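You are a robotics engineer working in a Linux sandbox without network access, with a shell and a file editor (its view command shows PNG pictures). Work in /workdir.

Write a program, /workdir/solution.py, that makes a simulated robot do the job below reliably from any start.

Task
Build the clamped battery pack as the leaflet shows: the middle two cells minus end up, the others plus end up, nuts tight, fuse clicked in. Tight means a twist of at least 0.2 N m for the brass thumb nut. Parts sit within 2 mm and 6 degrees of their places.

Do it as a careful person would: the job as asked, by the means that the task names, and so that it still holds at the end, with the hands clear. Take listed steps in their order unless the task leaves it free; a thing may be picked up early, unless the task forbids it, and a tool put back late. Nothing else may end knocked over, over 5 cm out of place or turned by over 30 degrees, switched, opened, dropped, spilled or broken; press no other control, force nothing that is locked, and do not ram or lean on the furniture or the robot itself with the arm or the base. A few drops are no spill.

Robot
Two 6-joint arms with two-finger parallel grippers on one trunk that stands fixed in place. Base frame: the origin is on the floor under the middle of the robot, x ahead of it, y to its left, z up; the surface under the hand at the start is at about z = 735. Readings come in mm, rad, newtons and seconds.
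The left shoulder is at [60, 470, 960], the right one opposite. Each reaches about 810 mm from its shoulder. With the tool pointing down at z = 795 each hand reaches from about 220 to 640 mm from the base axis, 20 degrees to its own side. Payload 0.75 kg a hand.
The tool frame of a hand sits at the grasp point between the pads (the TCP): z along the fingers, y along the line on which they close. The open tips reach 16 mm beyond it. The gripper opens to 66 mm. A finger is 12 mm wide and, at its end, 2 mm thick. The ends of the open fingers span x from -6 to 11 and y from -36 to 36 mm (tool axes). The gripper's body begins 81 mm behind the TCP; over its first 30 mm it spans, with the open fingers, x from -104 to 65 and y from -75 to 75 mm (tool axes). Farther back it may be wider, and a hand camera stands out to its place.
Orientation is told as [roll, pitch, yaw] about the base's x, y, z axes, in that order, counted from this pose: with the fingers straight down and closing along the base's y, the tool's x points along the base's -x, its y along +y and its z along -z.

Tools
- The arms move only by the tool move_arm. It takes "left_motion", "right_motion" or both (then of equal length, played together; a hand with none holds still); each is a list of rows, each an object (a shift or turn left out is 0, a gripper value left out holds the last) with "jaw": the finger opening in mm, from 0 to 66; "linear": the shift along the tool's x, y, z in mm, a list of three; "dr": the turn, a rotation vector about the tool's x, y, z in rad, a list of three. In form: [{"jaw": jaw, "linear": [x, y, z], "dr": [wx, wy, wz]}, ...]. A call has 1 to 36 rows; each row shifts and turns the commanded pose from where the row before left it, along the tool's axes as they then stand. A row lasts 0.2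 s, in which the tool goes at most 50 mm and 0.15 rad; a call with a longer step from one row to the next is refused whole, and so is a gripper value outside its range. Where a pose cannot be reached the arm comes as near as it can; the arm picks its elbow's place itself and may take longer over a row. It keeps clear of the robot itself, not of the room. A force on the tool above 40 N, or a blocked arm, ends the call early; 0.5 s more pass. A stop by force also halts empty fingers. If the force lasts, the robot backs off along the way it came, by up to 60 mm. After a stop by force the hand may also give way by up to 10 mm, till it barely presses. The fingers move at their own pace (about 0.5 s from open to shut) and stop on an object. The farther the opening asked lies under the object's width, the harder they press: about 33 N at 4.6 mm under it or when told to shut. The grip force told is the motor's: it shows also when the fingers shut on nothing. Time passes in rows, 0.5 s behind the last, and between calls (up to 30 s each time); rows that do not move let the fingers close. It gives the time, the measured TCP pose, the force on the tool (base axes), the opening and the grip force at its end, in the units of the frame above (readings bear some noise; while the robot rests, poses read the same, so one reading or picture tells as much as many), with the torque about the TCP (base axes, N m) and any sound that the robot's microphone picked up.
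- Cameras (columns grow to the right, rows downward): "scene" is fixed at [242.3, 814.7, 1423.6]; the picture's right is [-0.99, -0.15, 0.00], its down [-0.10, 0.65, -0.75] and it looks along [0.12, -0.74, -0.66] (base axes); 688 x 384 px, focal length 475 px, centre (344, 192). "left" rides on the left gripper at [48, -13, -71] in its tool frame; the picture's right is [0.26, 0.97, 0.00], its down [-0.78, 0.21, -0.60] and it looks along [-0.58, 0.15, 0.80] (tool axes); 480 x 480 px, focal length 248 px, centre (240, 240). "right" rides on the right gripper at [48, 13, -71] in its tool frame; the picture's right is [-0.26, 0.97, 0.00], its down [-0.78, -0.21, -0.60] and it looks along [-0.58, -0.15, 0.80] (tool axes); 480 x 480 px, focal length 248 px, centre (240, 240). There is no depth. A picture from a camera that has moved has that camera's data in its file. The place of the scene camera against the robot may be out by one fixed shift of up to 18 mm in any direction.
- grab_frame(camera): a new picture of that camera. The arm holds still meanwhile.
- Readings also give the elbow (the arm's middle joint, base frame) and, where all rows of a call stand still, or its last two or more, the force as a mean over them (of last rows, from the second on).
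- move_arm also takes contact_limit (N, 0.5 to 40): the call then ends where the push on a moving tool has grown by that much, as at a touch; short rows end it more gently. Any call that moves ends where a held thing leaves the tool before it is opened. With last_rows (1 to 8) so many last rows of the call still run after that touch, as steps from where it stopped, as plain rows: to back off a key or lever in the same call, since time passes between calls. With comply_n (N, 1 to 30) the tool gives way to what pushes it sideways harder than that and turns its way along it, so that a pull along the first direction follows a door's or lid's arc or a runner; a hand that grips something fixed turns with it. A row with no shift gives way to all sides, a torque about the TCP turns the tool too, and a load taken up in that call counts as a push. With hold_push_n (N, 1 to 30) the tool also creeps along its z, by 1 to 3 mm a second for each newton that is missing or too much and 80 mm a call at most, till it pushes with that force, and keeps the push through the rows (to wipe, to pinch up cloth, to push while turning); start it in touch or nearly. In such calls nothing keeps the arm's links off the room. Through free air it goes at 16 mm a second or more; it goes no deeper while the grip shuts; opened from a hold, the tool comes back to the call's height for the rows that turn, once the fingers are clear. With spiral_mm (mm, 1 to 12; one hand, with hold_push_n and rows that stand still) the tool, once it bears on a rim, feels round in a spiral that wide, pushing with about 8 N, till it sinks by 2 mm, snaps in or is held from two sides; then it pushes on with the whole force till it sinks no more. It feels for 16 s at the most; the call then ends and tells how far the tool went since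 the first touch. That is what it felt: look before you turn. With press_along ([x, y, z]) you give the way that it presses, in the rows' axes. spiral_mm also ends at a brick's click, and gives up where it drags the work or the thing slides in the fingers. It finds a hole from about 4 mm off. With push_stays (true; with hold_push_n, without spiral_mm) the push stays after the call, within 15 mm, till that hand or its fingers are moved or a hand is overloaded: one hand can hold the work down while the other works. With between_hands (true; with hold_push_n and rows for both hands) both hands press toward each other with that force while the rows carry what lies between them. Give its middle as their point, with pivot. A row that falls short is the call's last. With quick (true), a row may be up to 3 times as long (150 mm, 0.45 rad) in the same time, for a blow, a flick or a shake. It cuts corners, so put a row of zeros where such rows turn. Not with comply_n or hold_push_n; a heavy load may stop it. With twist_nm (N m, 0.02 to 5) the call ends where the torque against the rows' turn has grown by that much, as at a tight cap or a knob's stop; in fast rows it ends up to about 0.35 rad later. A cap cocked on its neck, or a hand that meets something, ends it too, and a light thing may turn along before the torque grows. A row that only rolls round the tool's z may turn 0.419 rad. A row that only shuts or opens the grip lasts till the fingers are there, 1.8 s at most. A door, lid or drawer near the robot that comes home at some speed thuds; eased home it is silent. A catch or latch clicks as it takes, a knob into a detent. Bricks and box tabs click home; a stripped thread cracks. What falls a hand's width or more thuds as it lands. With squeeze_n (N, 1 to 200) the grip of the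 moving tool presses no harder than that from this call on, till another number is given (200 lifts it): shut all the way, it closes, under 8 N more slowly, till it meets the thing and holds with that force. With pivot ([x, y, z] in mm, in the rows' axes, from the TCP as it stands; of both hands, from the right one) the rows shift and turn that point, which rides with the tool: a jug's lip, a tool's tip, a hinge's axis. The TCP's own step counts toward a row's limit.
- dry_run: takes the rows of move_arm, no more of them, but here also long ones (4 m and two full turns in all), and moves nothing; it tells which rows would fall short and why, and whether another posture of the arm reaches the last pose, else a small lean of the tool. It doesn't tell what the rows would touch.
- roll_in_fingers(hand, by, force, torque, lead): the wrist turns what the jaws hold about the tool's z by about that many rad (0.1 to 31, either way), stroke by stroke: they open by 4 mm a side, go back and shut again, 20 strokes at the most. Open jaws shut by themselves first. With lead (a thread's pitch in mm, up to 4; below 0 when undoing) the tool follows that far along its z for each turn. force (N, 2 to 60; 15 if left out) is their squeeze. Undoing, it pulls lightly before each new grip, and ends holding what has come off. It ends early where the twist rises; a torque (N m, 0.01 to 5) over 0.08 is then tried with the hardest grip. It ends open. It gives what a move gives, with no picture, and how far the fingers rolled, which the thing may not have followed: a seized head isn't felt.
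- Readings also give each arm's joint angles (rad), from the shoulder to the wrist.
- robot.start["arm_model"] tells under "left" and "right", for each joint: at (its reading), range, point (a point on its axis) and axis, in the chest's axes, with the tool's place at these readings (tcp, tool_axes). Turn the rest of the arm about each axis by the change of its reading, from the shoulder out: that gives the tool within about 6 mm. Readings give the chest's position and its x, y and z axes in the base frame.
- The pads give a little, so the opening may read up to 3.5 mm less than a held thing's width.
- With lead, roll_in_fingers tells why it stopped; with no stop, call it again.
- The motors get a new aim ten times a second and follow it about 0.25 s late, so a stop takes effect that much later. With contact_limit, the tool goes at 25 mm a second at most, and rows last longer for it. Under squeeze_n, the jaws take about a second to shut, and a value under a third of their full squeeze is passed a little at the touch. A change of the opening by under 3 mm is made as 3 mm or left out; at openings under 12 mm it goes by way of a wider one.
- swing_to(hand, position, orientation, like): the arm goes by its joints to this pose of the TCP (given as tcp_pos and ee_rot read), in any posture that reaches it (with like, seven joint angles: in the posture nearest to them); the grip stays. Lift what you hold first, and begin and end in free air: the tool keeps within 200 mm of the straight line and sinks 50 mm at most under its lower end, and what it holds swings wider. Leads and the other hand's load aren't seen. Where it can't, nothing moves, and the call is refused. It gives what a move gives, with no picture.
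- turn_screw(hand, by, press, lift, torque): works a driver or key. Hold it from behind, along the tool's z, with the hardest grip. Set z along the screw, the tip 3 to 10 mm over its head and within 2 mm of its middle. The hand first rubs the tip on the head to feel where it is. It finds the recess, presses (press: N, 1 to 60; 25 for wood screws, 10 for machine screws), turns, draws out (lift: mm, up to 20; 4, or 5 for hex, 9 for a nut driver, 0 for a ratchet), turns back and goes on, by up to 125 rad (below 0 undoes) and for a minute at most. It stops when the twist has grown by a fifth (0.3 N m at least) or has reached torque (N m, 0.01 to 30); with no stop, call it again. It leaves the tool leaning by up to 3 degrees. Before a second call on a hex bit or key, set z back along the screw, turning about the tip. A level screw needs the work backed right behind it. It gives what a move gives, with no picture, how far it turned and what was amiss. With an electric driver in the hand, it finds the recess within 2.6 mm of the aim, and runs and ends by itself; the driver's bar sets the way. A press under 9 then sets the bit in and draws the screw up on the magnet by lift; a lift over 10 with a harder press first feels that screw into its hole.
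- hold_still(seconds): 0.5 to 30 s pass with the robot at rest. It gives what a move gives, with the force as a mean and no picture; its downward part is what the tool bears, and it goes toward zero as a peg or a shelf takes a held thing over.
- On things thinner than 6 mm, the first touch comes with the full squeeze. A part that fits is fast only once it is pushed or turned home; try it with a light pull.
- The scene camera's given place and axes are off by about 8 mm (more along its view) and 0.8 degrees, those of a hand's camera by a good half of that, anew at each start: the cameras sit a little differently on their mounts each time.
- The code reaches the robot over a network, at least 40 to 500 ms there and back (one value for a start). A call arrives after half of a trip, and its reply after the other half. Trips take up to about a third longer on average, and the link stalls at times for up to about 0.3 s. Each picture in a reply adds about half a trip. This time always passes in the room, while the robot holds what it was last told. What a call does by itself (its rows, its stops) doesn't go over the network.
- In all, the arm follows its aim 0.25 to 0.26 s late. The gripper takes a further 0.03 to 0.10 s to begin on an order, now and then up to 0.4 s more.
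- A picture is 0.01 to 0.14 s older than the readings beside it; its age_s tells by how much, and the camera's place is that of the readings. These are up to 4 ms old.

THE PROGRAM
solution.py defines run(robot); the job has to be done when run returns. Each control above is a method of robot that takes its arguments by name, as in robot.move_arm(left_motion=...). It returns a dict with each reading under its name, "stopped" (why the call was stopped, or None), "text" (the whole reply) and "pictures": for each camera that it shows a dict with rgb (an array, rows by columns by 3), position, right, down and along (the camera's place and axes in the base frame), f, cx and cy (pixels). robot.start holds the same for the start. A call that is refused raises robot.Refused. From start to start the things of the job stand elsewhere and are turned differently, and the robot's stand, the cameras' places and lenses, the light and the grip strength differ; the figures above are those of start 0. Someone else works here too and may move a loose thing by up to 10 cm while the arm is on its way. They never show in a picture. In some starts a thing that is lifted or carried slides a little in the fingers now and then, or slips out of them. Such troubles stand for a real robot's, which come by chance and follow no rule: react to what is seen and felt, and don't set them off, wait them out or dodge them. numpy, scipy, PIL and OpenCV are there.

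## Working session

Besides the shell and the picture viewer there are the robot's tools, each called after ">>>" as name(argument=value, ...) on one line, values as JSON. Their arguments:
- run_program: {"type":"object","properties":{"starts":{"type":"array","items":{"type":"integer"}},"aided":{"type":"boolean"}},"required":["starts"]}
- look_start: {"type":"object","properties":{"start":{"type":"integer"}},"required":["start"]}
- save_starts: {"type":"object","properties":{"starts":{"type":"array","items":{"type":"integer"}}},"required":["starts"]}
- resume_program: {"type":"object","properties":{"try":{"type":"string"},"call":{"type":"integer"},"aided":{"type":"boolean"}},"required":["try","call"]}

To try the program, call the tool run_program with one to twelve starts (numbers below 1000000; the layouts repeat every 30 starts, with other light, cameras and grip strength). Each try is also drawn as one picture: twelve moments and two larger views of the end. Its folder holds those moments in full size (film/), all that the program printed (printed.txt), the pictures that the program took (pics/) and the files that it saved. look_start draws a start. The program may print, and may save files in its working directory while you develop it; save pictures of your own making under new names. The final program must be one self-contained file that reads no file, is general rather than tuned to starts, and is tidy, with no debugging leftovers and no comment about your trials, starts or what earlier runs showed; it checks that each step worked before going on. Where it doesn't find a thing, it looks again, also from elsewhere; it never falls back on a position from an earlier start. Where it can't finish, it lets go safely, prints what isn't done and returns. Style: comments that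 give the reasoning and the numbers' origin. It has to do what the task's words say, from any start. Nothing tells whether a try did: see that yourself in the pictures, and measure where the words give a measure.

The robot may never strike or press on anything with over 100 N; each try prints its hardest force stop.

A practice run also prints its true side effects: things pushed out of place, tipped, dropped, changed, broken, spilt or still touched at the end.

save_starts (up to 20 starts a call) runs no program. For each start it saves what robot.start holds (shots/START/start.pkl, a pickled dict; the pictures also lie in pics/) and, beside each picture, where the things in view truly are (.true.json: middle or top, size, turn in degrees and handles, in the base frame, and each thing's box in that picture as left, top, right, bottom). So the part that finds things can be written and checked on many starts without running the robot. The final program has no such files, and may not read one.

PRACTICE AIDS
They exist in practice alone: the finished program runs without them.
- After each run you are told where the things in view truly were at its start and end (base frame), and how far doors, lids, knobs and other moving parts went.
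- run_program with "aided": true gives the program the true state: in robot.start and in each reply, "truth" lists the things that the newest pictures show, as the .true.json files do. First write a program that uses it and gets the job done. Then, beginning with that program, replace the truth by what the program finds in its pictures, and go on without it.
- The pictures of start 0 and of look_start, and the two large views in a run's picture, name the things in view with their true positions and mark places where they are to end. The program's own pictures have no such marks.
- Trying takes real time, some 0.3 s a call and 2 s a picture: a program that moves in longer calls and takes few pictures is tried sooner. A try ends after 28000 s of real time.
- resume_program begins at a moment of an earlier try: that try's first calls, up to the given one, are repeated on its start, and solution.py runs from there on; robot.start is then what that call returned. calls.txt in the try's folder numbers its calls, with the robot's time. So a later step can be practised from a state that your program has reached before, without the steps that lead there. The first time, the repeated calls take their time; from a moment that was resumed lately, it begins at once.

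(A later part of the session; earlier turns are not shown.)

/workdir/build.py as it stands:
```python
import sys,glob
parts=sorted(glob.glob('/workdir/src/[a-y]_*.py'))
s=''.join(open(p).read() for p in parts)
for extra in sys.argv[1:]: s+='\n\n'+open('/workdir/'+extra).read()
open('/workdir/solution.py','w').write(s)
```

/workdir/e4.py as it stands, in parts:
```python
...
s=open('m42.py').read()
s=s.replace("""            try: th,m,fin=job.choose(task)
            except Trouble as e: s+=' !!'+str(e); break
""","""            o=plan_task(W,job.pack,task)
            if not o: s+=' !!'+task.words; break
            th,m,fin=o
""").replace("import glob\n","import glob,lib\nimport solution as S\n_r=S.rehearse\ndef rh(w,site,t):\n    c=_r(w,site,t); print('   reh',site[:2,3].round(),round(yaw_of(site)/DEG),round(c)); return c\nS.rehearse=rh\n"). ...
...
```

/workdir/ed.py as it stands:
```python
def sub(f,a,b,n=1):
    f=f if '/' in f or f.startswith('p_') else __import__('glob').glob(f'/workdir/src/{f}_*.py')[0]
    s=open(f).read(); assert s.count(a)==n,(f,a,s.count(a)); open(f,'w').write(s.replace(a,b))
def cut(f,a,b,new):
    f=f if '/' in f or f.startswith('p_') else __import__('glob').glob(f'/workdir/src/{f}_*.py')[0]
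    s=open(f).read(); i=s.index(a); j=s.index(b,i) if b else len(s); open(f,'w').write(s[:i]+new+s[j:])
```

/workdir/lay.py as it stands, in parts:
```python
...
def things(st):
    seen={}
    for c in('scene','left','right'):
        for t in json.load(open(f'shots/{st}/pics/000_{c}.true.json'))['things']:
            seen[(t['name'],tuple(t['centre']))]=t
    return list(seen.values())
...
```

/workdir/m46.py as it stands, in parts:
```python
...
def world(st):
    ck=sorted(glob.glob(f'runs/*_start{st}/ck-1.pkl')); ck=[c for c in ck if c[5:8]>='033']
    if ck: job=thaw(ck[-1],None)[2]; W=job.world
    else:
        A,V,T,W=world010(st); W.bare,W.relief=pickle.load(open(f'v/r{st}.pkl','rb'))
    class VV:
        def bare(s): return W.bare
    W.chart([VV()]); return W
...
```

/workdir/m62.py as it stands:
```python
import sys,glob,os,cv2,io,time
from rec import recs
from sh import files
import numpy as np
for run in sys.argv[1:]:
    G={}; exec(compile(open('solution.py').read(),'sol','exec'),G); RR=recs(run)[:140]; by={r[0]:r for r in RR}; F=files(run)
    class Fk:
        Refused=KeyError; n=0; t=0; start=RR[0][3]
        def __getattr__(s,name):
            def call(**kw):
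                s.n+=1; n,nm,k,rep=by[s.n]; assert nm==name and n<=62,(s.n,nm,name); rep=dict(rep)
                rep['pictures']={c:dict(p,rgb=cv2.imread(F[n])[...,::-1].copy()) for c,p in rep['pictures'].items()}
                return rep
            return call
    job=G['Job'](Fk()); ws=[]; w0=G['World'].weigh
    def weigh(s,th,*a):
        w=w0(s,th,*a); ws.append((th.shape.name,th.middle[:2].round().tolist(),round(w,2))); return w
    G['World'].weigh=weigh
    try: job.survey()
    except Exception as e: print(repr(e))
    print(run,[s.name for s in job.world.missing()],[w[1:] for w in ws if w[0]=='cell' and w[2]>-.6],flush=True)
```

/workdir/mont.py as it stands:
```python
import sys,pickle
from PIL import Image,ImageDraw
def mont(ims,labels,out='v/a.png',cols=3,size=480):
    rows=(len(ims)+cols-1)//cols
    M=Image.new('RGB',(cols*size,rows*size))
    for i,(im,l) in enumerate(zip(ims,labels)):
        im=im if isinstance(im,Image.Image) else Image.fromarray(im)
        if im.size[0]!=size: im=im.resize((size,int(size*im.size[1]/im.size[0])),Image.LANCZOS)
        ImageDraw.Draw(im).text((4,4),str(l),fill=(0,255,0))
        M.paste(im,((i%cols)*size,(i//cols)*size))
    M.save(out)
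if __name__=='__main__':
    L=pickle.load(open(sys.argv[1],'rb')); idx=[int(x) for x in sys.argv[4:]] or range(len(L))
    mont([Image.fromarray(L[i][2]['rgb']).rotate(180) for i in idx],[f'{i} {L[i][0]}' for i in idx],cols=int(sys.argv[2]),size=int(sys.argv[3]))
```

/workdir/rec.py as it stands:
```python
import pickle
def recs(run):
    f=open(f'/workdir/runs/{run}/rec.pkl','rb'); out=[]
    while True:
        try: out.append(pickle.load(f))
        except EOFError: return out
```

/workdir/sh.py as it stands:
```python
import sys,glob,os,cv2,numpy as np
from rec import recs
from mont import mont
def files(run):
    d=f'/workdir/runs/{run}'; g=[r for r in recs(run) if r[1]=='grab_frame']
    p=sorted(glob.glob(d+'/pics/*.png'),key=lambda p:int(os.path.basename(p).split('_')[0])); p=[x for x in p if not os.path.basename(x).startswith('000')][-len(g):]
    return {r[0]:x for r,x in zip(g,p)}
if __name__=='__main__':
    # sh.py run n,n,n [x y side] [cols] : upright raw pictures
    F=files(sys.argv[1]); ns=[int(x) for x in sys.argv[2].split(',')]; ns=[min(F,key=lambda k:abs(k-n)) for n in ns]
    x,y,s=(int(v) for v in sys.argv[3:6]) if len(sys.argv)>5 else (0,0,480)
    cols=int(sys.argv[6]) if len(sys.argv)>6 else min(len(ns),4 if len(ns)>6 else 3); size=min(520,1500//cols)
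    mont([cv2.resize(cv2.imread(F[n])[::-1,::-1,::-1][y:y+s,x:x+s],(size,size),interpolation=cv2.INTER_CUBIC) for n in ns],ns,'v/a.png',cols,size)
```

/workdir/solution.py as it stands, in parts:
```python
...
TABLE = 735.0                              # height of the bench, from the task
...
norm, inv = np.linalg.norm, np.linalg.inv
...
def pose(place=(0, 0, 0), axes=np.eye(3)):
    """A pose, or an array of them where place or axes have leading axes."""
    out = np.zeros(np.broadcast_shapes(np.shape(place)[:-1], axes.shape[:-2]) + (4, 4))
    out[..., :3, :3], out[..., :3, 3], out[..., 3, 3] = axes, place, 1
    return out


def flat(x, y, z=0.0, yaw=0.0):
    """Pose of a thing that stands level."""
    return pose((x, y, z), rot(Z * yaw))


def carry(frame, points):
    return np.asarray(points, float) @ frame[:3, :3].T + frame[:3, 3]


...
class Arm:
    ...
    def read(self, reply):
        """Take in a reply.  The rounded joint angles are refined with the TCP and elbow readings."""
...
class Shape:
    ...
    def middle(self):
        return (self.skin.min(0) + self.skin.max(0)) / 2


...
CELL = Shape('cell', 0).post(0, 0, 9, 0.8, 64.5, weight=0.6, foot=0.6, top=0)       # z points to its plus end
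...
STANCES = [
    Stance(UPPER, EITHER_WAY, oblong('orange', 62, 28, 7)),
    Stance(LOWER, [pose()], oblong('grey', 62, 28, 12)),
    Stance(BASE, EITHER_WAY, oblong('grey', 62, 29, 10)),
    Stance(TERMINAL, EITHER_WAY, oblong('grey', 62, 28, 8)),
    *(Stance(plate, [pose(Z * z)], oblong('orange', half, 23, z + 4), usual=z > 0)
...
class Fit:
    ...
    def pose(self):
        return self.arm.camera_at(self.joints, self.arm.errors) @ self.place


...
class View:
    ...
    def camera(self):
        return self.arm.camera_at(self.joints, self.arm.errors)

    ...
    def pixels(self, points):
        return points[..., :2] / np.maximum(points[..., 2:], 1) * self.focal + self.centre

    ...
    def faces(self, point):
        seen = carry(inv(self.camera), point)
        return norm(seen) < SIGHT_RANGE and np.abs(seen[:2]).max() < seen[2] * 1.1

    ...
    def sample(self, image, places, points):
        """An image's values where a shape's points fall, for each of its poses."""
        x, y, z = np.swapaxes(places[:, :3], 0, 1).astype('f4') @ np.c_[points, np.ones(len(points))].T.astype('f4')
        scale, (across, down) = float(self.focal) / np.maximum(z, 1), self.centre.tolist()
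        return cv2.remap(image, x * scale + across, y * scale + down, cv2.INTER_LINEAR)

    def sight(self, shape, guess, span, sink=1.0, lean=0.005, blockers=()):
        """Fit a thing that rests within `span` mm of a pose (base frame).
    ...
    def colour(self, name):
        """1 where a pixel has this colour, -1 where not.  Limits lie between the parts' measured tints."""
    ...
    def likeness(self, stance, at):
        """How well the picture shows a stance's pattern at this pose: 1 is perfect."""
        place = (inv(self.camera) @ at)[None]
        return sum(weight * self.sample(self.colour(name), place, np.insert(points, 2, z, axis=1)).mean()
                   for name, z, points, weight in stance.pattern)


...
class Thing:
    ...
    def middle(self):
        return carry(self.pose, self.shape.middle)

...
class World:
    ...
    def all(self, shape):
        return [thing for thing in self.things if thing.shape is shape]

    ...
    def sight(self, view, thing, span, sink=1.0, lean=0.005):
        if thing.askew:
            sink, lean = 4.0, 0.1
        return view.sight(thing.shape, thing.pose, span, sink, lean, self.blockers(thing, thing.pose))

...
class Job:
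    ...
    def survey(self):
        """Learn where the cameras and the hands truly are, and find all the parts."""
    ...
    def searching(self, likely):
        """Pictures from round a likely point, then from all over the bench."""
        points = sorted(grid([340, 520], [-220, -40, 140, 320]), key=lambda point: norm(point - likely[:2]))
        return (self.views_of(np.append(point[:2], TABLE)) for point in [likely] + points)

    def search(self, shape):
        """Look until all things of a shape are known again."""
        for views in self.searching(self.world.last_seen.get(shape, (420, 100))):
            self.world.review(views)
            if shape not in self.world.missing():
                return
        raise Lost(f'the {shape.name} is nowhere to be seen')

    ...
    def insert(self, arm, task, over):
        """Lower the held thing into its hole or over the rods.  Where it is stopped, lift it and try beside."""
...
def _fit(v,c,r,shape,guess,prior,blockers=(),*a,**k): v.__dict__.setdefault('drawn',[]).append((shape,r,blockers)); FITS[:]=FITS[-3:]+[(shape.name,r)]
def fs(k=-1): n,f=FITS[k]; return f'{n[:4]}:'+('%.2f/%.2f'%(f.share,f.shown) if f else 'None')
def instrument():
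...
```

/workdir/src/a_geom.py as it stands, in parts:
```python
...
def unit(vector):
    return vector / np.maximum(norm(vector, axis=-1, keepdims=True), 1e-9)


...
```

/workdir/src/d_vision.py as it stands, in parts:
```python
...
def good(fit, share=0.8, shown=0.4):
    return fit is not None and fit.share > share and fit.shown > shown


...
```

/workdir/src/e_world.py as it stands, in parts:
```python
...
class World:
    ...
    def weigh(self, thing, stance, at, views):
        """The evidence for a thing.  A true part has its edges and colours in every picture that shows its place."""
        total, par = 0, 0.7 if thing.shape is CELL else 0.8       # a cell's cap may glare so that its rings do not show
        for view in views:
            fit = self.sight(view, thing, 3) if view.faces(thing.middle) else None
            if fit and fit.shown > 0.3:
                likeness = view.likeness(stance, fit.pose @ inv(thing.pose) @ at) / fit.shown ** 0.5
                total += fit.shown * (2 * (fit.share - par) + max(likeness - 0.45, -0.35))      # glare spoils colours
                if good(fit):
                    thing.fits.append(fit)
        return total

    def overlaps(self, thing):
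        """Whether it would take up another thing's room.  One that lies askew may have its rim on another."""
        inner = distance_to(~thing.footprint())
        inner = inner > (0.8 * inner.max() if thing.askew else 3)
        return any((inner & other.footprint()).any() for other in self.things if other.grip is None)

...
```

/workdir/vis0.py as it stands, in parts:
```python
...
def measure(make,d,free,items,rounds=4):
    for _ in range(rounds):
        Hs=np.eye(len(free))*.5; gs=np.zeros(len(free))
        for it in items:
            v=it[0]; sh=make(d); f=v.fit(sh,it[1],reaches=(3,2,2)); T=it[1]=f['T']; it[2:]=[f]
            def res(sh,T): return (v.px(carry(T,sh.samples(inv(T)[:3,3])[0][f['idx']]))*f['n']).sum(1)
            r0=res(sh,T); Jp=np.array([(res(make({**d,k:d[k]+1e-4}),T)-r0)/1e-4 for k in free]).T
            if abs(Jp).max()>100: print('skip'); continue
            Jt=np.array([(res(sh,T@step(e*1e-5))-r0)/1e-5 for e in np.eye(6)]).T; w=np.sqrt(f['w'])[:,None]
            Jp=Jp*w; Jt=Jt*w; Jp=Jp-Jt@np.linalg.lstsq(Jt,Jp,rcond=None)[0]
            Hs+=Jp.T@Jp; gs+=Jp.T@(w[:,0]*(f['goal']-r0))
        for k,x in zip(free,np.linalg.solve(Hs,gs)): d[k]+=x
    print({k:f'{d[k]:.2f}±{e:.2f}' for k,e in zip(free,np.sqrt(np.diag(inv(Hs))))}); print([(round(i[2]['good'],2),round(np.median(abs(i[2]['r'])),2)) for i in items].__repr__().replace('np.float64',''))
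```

```bash
cd /workdir && export OMP_NUM_THREADS=1 OPENBLAS_NUM_THREADS=1; cat > m63.py <<'E'
import sys,glob,os,cv2,io,time
from rec import recs
from sh import files
import numpy as np
from mont import mont
run=sys.argv[1]; P=eval(sys.argv[2])
G={}; exec(compile(open('solution.py').read(),'sol','exec'),G); RR=recs(run)[:140]; by={r[0]:r for r in RR}; F=files(run); V={}
class Fk:
    Refused=KeyError; n=0; t=0; start=RR[0][3]
    def __getattr__(s,name):
        def call(**kw):
            s.n+=1; n,nm,k,rep=by[s.n]; assert nm==name and n<=62,(s.n,nm,name); rep=dict(rep)
            rep['pictures']={c:dict(p,rgb=cv2.imread(F[n])[...,::-1].copy()) for c,p in rep['pictures'].items()}
            return rep
        return call
R=Fk(); job=G['Job'](R); l0=job.look
def look(a): v=l0(a); V[R.n]=v; return v
job.look=look
try: job.survey()
except Exception as e: print(repr(e))
globals().update({k:G[k] for k in('inv','carry','pose','CELL','STANCES','flat','Thing','good','TABLE','norm','Z')})
W=job.world; st=[s for s in STANCES if s.shape is CELL][0]; ims=[]; lab=[]
for p in P:
    W.things=[t for t in W.things if norm(t.middle[:2]-p)>8]; th=Thing(CELL,flat(*p,TABLE+4)); print(p)
    for n,v in V.items():
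        if n<12 or 35<n<42 or not v.faces(th.middle): continue
        f=W.sight(v,th,3)
        if f and f.shown>.3:
            at=f.pose@pose(-Z*4); place=(inv(v.camera)@at)[None]
            print(' ',n,'%.2f/%.2f'%(f.share,f.shown),'like %.2f'%(v.likeness(st,at)/f.shown**.5),[round(float(v.sample(v.colour(nm),place,np.insert(pt,2,z,axis=1)).mean()),1) for nm,z,pt,w in st.pattern],round(norm(v.camera[:3,3]-th.middle)))
            u=v.pixels(carry(inv(v.camera),th.middle+Z*15)).astype(int); ims.append(np.pad(v.rgb,((60,60),(60,60),(0,0)))[u[1]+20:u[1]+100,u[0]+20:u[0]+100][::-1,::-1].copy()); lab.append(n)
    W.things.append(th)
mont(ims[:24],lab[:24],'v/a.png',8,150)
E
python3 m63.py 038_start32 "[(371,-155),(347,-64),(380,-113),(338,-105)]"
```

```text
AssertionError((63, 'move_arm', 'move_arm'))
(371, -155)
  47 0.52/0.80 like 0.20 [1.0, 0.0, -1.0, -1.0, -1.0, 0.9] 261
  62 0.76/0.75 like 0.74 [1.0, 0.3, 1.0, 1.0, 0.6, 0.7] 251
(347, -64)
  29 0.95/0.71 like 0.92 [1.0, -0.4, 1.0, 1.0, 1.0, 0.5] 451
  47 0.49/0.80 like 0.21 [1.0, 0.1, -1.0, -1.0, -1.0, 1.0] 263
  50 0.61/0.76 like 0.61 [1.0, 0.1, 1.0, 1.0, -1.0, 0.8] 288
  53 0.69/0.99 like 0.26 [1.0, -0.4, -1.0, -1.0, -1.0, 0.9] 242
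  62 0.42/0.99 like 0.18 [1.0, -0.1, -1.0, -1.0, -1.0, 0.8] 237
(380, -113)
  47 0.47/1.00 like 0.21 [1.0, -0.0, -1.0, -1.0, -1.0, 1.0] 257
  50 0.82/0.74 like 0.65 [1.0, 0.7, 1.0, 1.0, 1.0, 0.5] 307
  53 0.73/0.78 like 0.47 [1.0, -0.1, 1.0, -1.0, -1.0, 1.0] 247
  62 0.55/0.82 like 0.21 [1.0, -0.1, -1.0, -1.0, -1.0, 0.8] 240
(338, -105)
  47 0.44/0.56 like 0.31 [0.9, -0.4, -1.0, -1.0, -1.0, 0.9] 260
  50 0.62/0.74 like 0.71 [1.0, -0.0, 1.0, 1.0, -0.6, 0.8] 291
  53 0.40/0.99 like 0.34 [1.0, -0.9, -1.0, -1.0, -1.0, 0.7] 242
  62 0.50/0.77 like 0.25 [1.0, -0.2, -1.0, -1.0, -1.0, 0.9] 241
```

View /workdir/v/a.png

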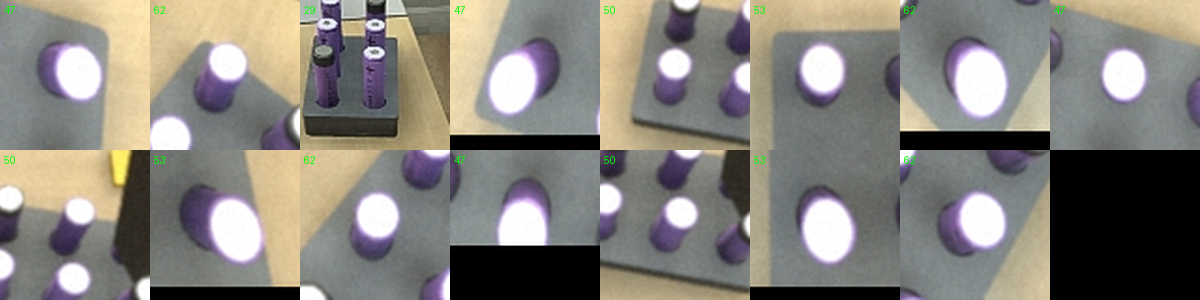

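```bash
cd /workdir && export OMP_NUM_THREADS=1 OPENBLAS_NUM_THREADS=1; cat > e13.py <<'E'
from ed import *
cut('e','        total, par = 0,','    def overlaps','''        total, par = 0, 0.7 if thing.shape is CELL else 0.8       # a cell's cap may glare so that its rings do not show
        for view in views:
            fit = self.sight(view, thing, 3) if view.faces(thing.middle) else None
            if fit and fit.shown > 0.3:
                likeness = view.likeness(stance, fit.pose @ inv(thing.pose) @ at) / fit.shown ** 0.5
                evidence = fit.shown * (2 * (fit.share - par) + max(likeness - 0.45, -0.35))      # glare spoils colours
                if thing.shape is CELL and evidence < 0:       # within 20 degrees or so of its axis, that glare hides all of it
                    evidence *= min(1, norm(unit(inv(fit.place)[:3, 3] - Z * 65)[:2]) / 0.4) ** 2
                total += evidence
                if good(fit):
                    thing.fits.append(fit)
        return total

''')
E
python3 e13.py && python3 build.py p_dev.py; (python3 m62.py 038_start32 038_start33 038_start47 > v/o1.txt 2>&1 &) ; python3 m62.py 038_start59 038_start56 038_start79 | sed 's/np.float64//g'; sleep 10; sed 's/np.float64//g' v/o1.txt
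```

```text
AssertionError((63, 'move_arm', 'move_arm'))
038_start59 ['fuse'] [([374.0, -74.0], (2.3)), ([351.0, -165.0], (1.69)), ([342.0, -124.0], (1.52)), ([333.0, -83.0], (1.73)), ([391.0, -156.0], (0.57)), ([382.0, -116.0], (0.41)), ([352.0, -164.0], (0.46)), ([343.0, -126.0], (-0.15)), ([334.0, -84.0], (-0.28)), ([391.0, -159.0], (-0.28)), ([382.0, -117.0], (-0.43))]
038_start56 [] [([365.0, -108.0], (1.36)), ([323.0, -108.0], (1.28)), ([322.0, -149.0], (1.53)), ([321.0, -191.0], (1.46)), ([363.0, -190.0], (1.22)), ([364.0, -149.0], (0.32)), ([322.0, -148.0], (1.49)), ([323.0, -106.0], (1.29)), ([365.0, -107.0], (1.38)), ([365.0, -107.0], (1.41)), ([363.0, -190.0], (1.23)), ([366.0, -106.0], (0.53)), ([324.0, -105.0], (-0.11)), ([363.0, -192.0], (0.05)), ([322.0, -192.0], (0.85)), ([321.0, -150.0], (0.06))]
038_start79 [] [([357.0, -250.0], (0.92)), ([320.0, -203.0], (1.79)), ([362.0, -208.0], (2.03)), ([325.0, -162.0], (1.86)), ([316.0, -245.0], (1.21)), ([367.0, -167.0], (1.35)), ([364.0, -207.0], (0.64)), ([321.0, -202.0], (0.73)), ([326.0, -160.0], (1.22)), ([359.0, -250.0], (-0.01)), ([322.0, -207.0], (0.73)), ([369.0, -169.0], (0.46)), ([317.0, -249.0], (0.49)), ([324.0, -164.0], (1.27))]
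AssertionError((63, 'move_arm', 'move_arm'))
038_start32 ['cell'] [([331.0, -148.0], (0.93)), ([387.0, -72.0], (1.35)), ([380.0, -114.0], (0.26)), ([387.0, -72.0], (1.34)), ([345.0, -64.0], (0.42)), ([371.0, -155.0], (0.2)), ([371.0, -155.0], (0.2)), ([332.0, -149.0], (-0.05)), ([371.0, -155.0], (0.2)), ([371.0, -155.0], (0.2)), ([408.0, -404.0], (-0.28))]
038_start33 [] [([365.0, -209.0], (2.04)), ([379.0, -248.0], (1.69)), ([418.0, -235.0], (1.82)), ([405.0, -196.0], (1.78)), ([353.0, -169.0], (1.34)), ([392.0, -156.0], (0.72)), ([421.0, -235.0], (0.86)), ([367.0, -208.0], (0.98)), ([381.0, -248.0], (0.89)), ([406.0, -197.0], (0.85)), ([355.0, -172.0], (0.77)), ([352.0, -171.0], (0.78)), ([392.0, -157.0], (0.07))]
038_start47 [] [([359.0, -18.0], (2.46)), ([326.0, 30.0], (2.24)), ([367.0, 22.0], (3.36)), ([319.0, -11.0], (1.43)), ([309.0, -52.0], (0.82)), ([319.0, -9.0], (1.44)), ([352.0, -57.0], (2.16)), ([326.0, 32.0], (2.23)), ([351.0, -60.0], (2.17)), ([310.0, -53.0], (0.82)), ([366.0, 22.0], (3.37)), ([351.0, -60.0], (2.18)), ([351.0, -60.0], (2.18)), ([325.0, 28.0], (0.45)), ([367.0, 20.0], (1.21)), ([318.0, -13.0], (0.03)), ([310.0, -55.0], (0.4)), ([317.0, -15.0], (-0.01)), ([359.0, -18.0], (0.68)), ([360.0, -19.0], (0.74)), ([353.0, -61.0], (0.12)), ([325.0, 32.0], (0.46))]
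```

```bash
cd /workdir && export OMP_NUM_THREADS=1 OPENBLAS_NUM_THREADS=1; cat > e14.py <<'E'
from ed import *
sub('g','''        for views in self.searching(self.world.last_seen.get(shape, (420, 100))):
''','''        likely = next((thing.middle for thing in self.world.all(shape)), (420, 100))       # at its fellows, or mid bench
        for views in self.searching(self.world.last_seen.get(shape, likely)):
''')
E
python3 e14.py && python3 build.py p_dev.py && python3 -c "
G={}; exec(open('solution.py').read(),G); print(G['CFG'])"
```

```text
{}
```

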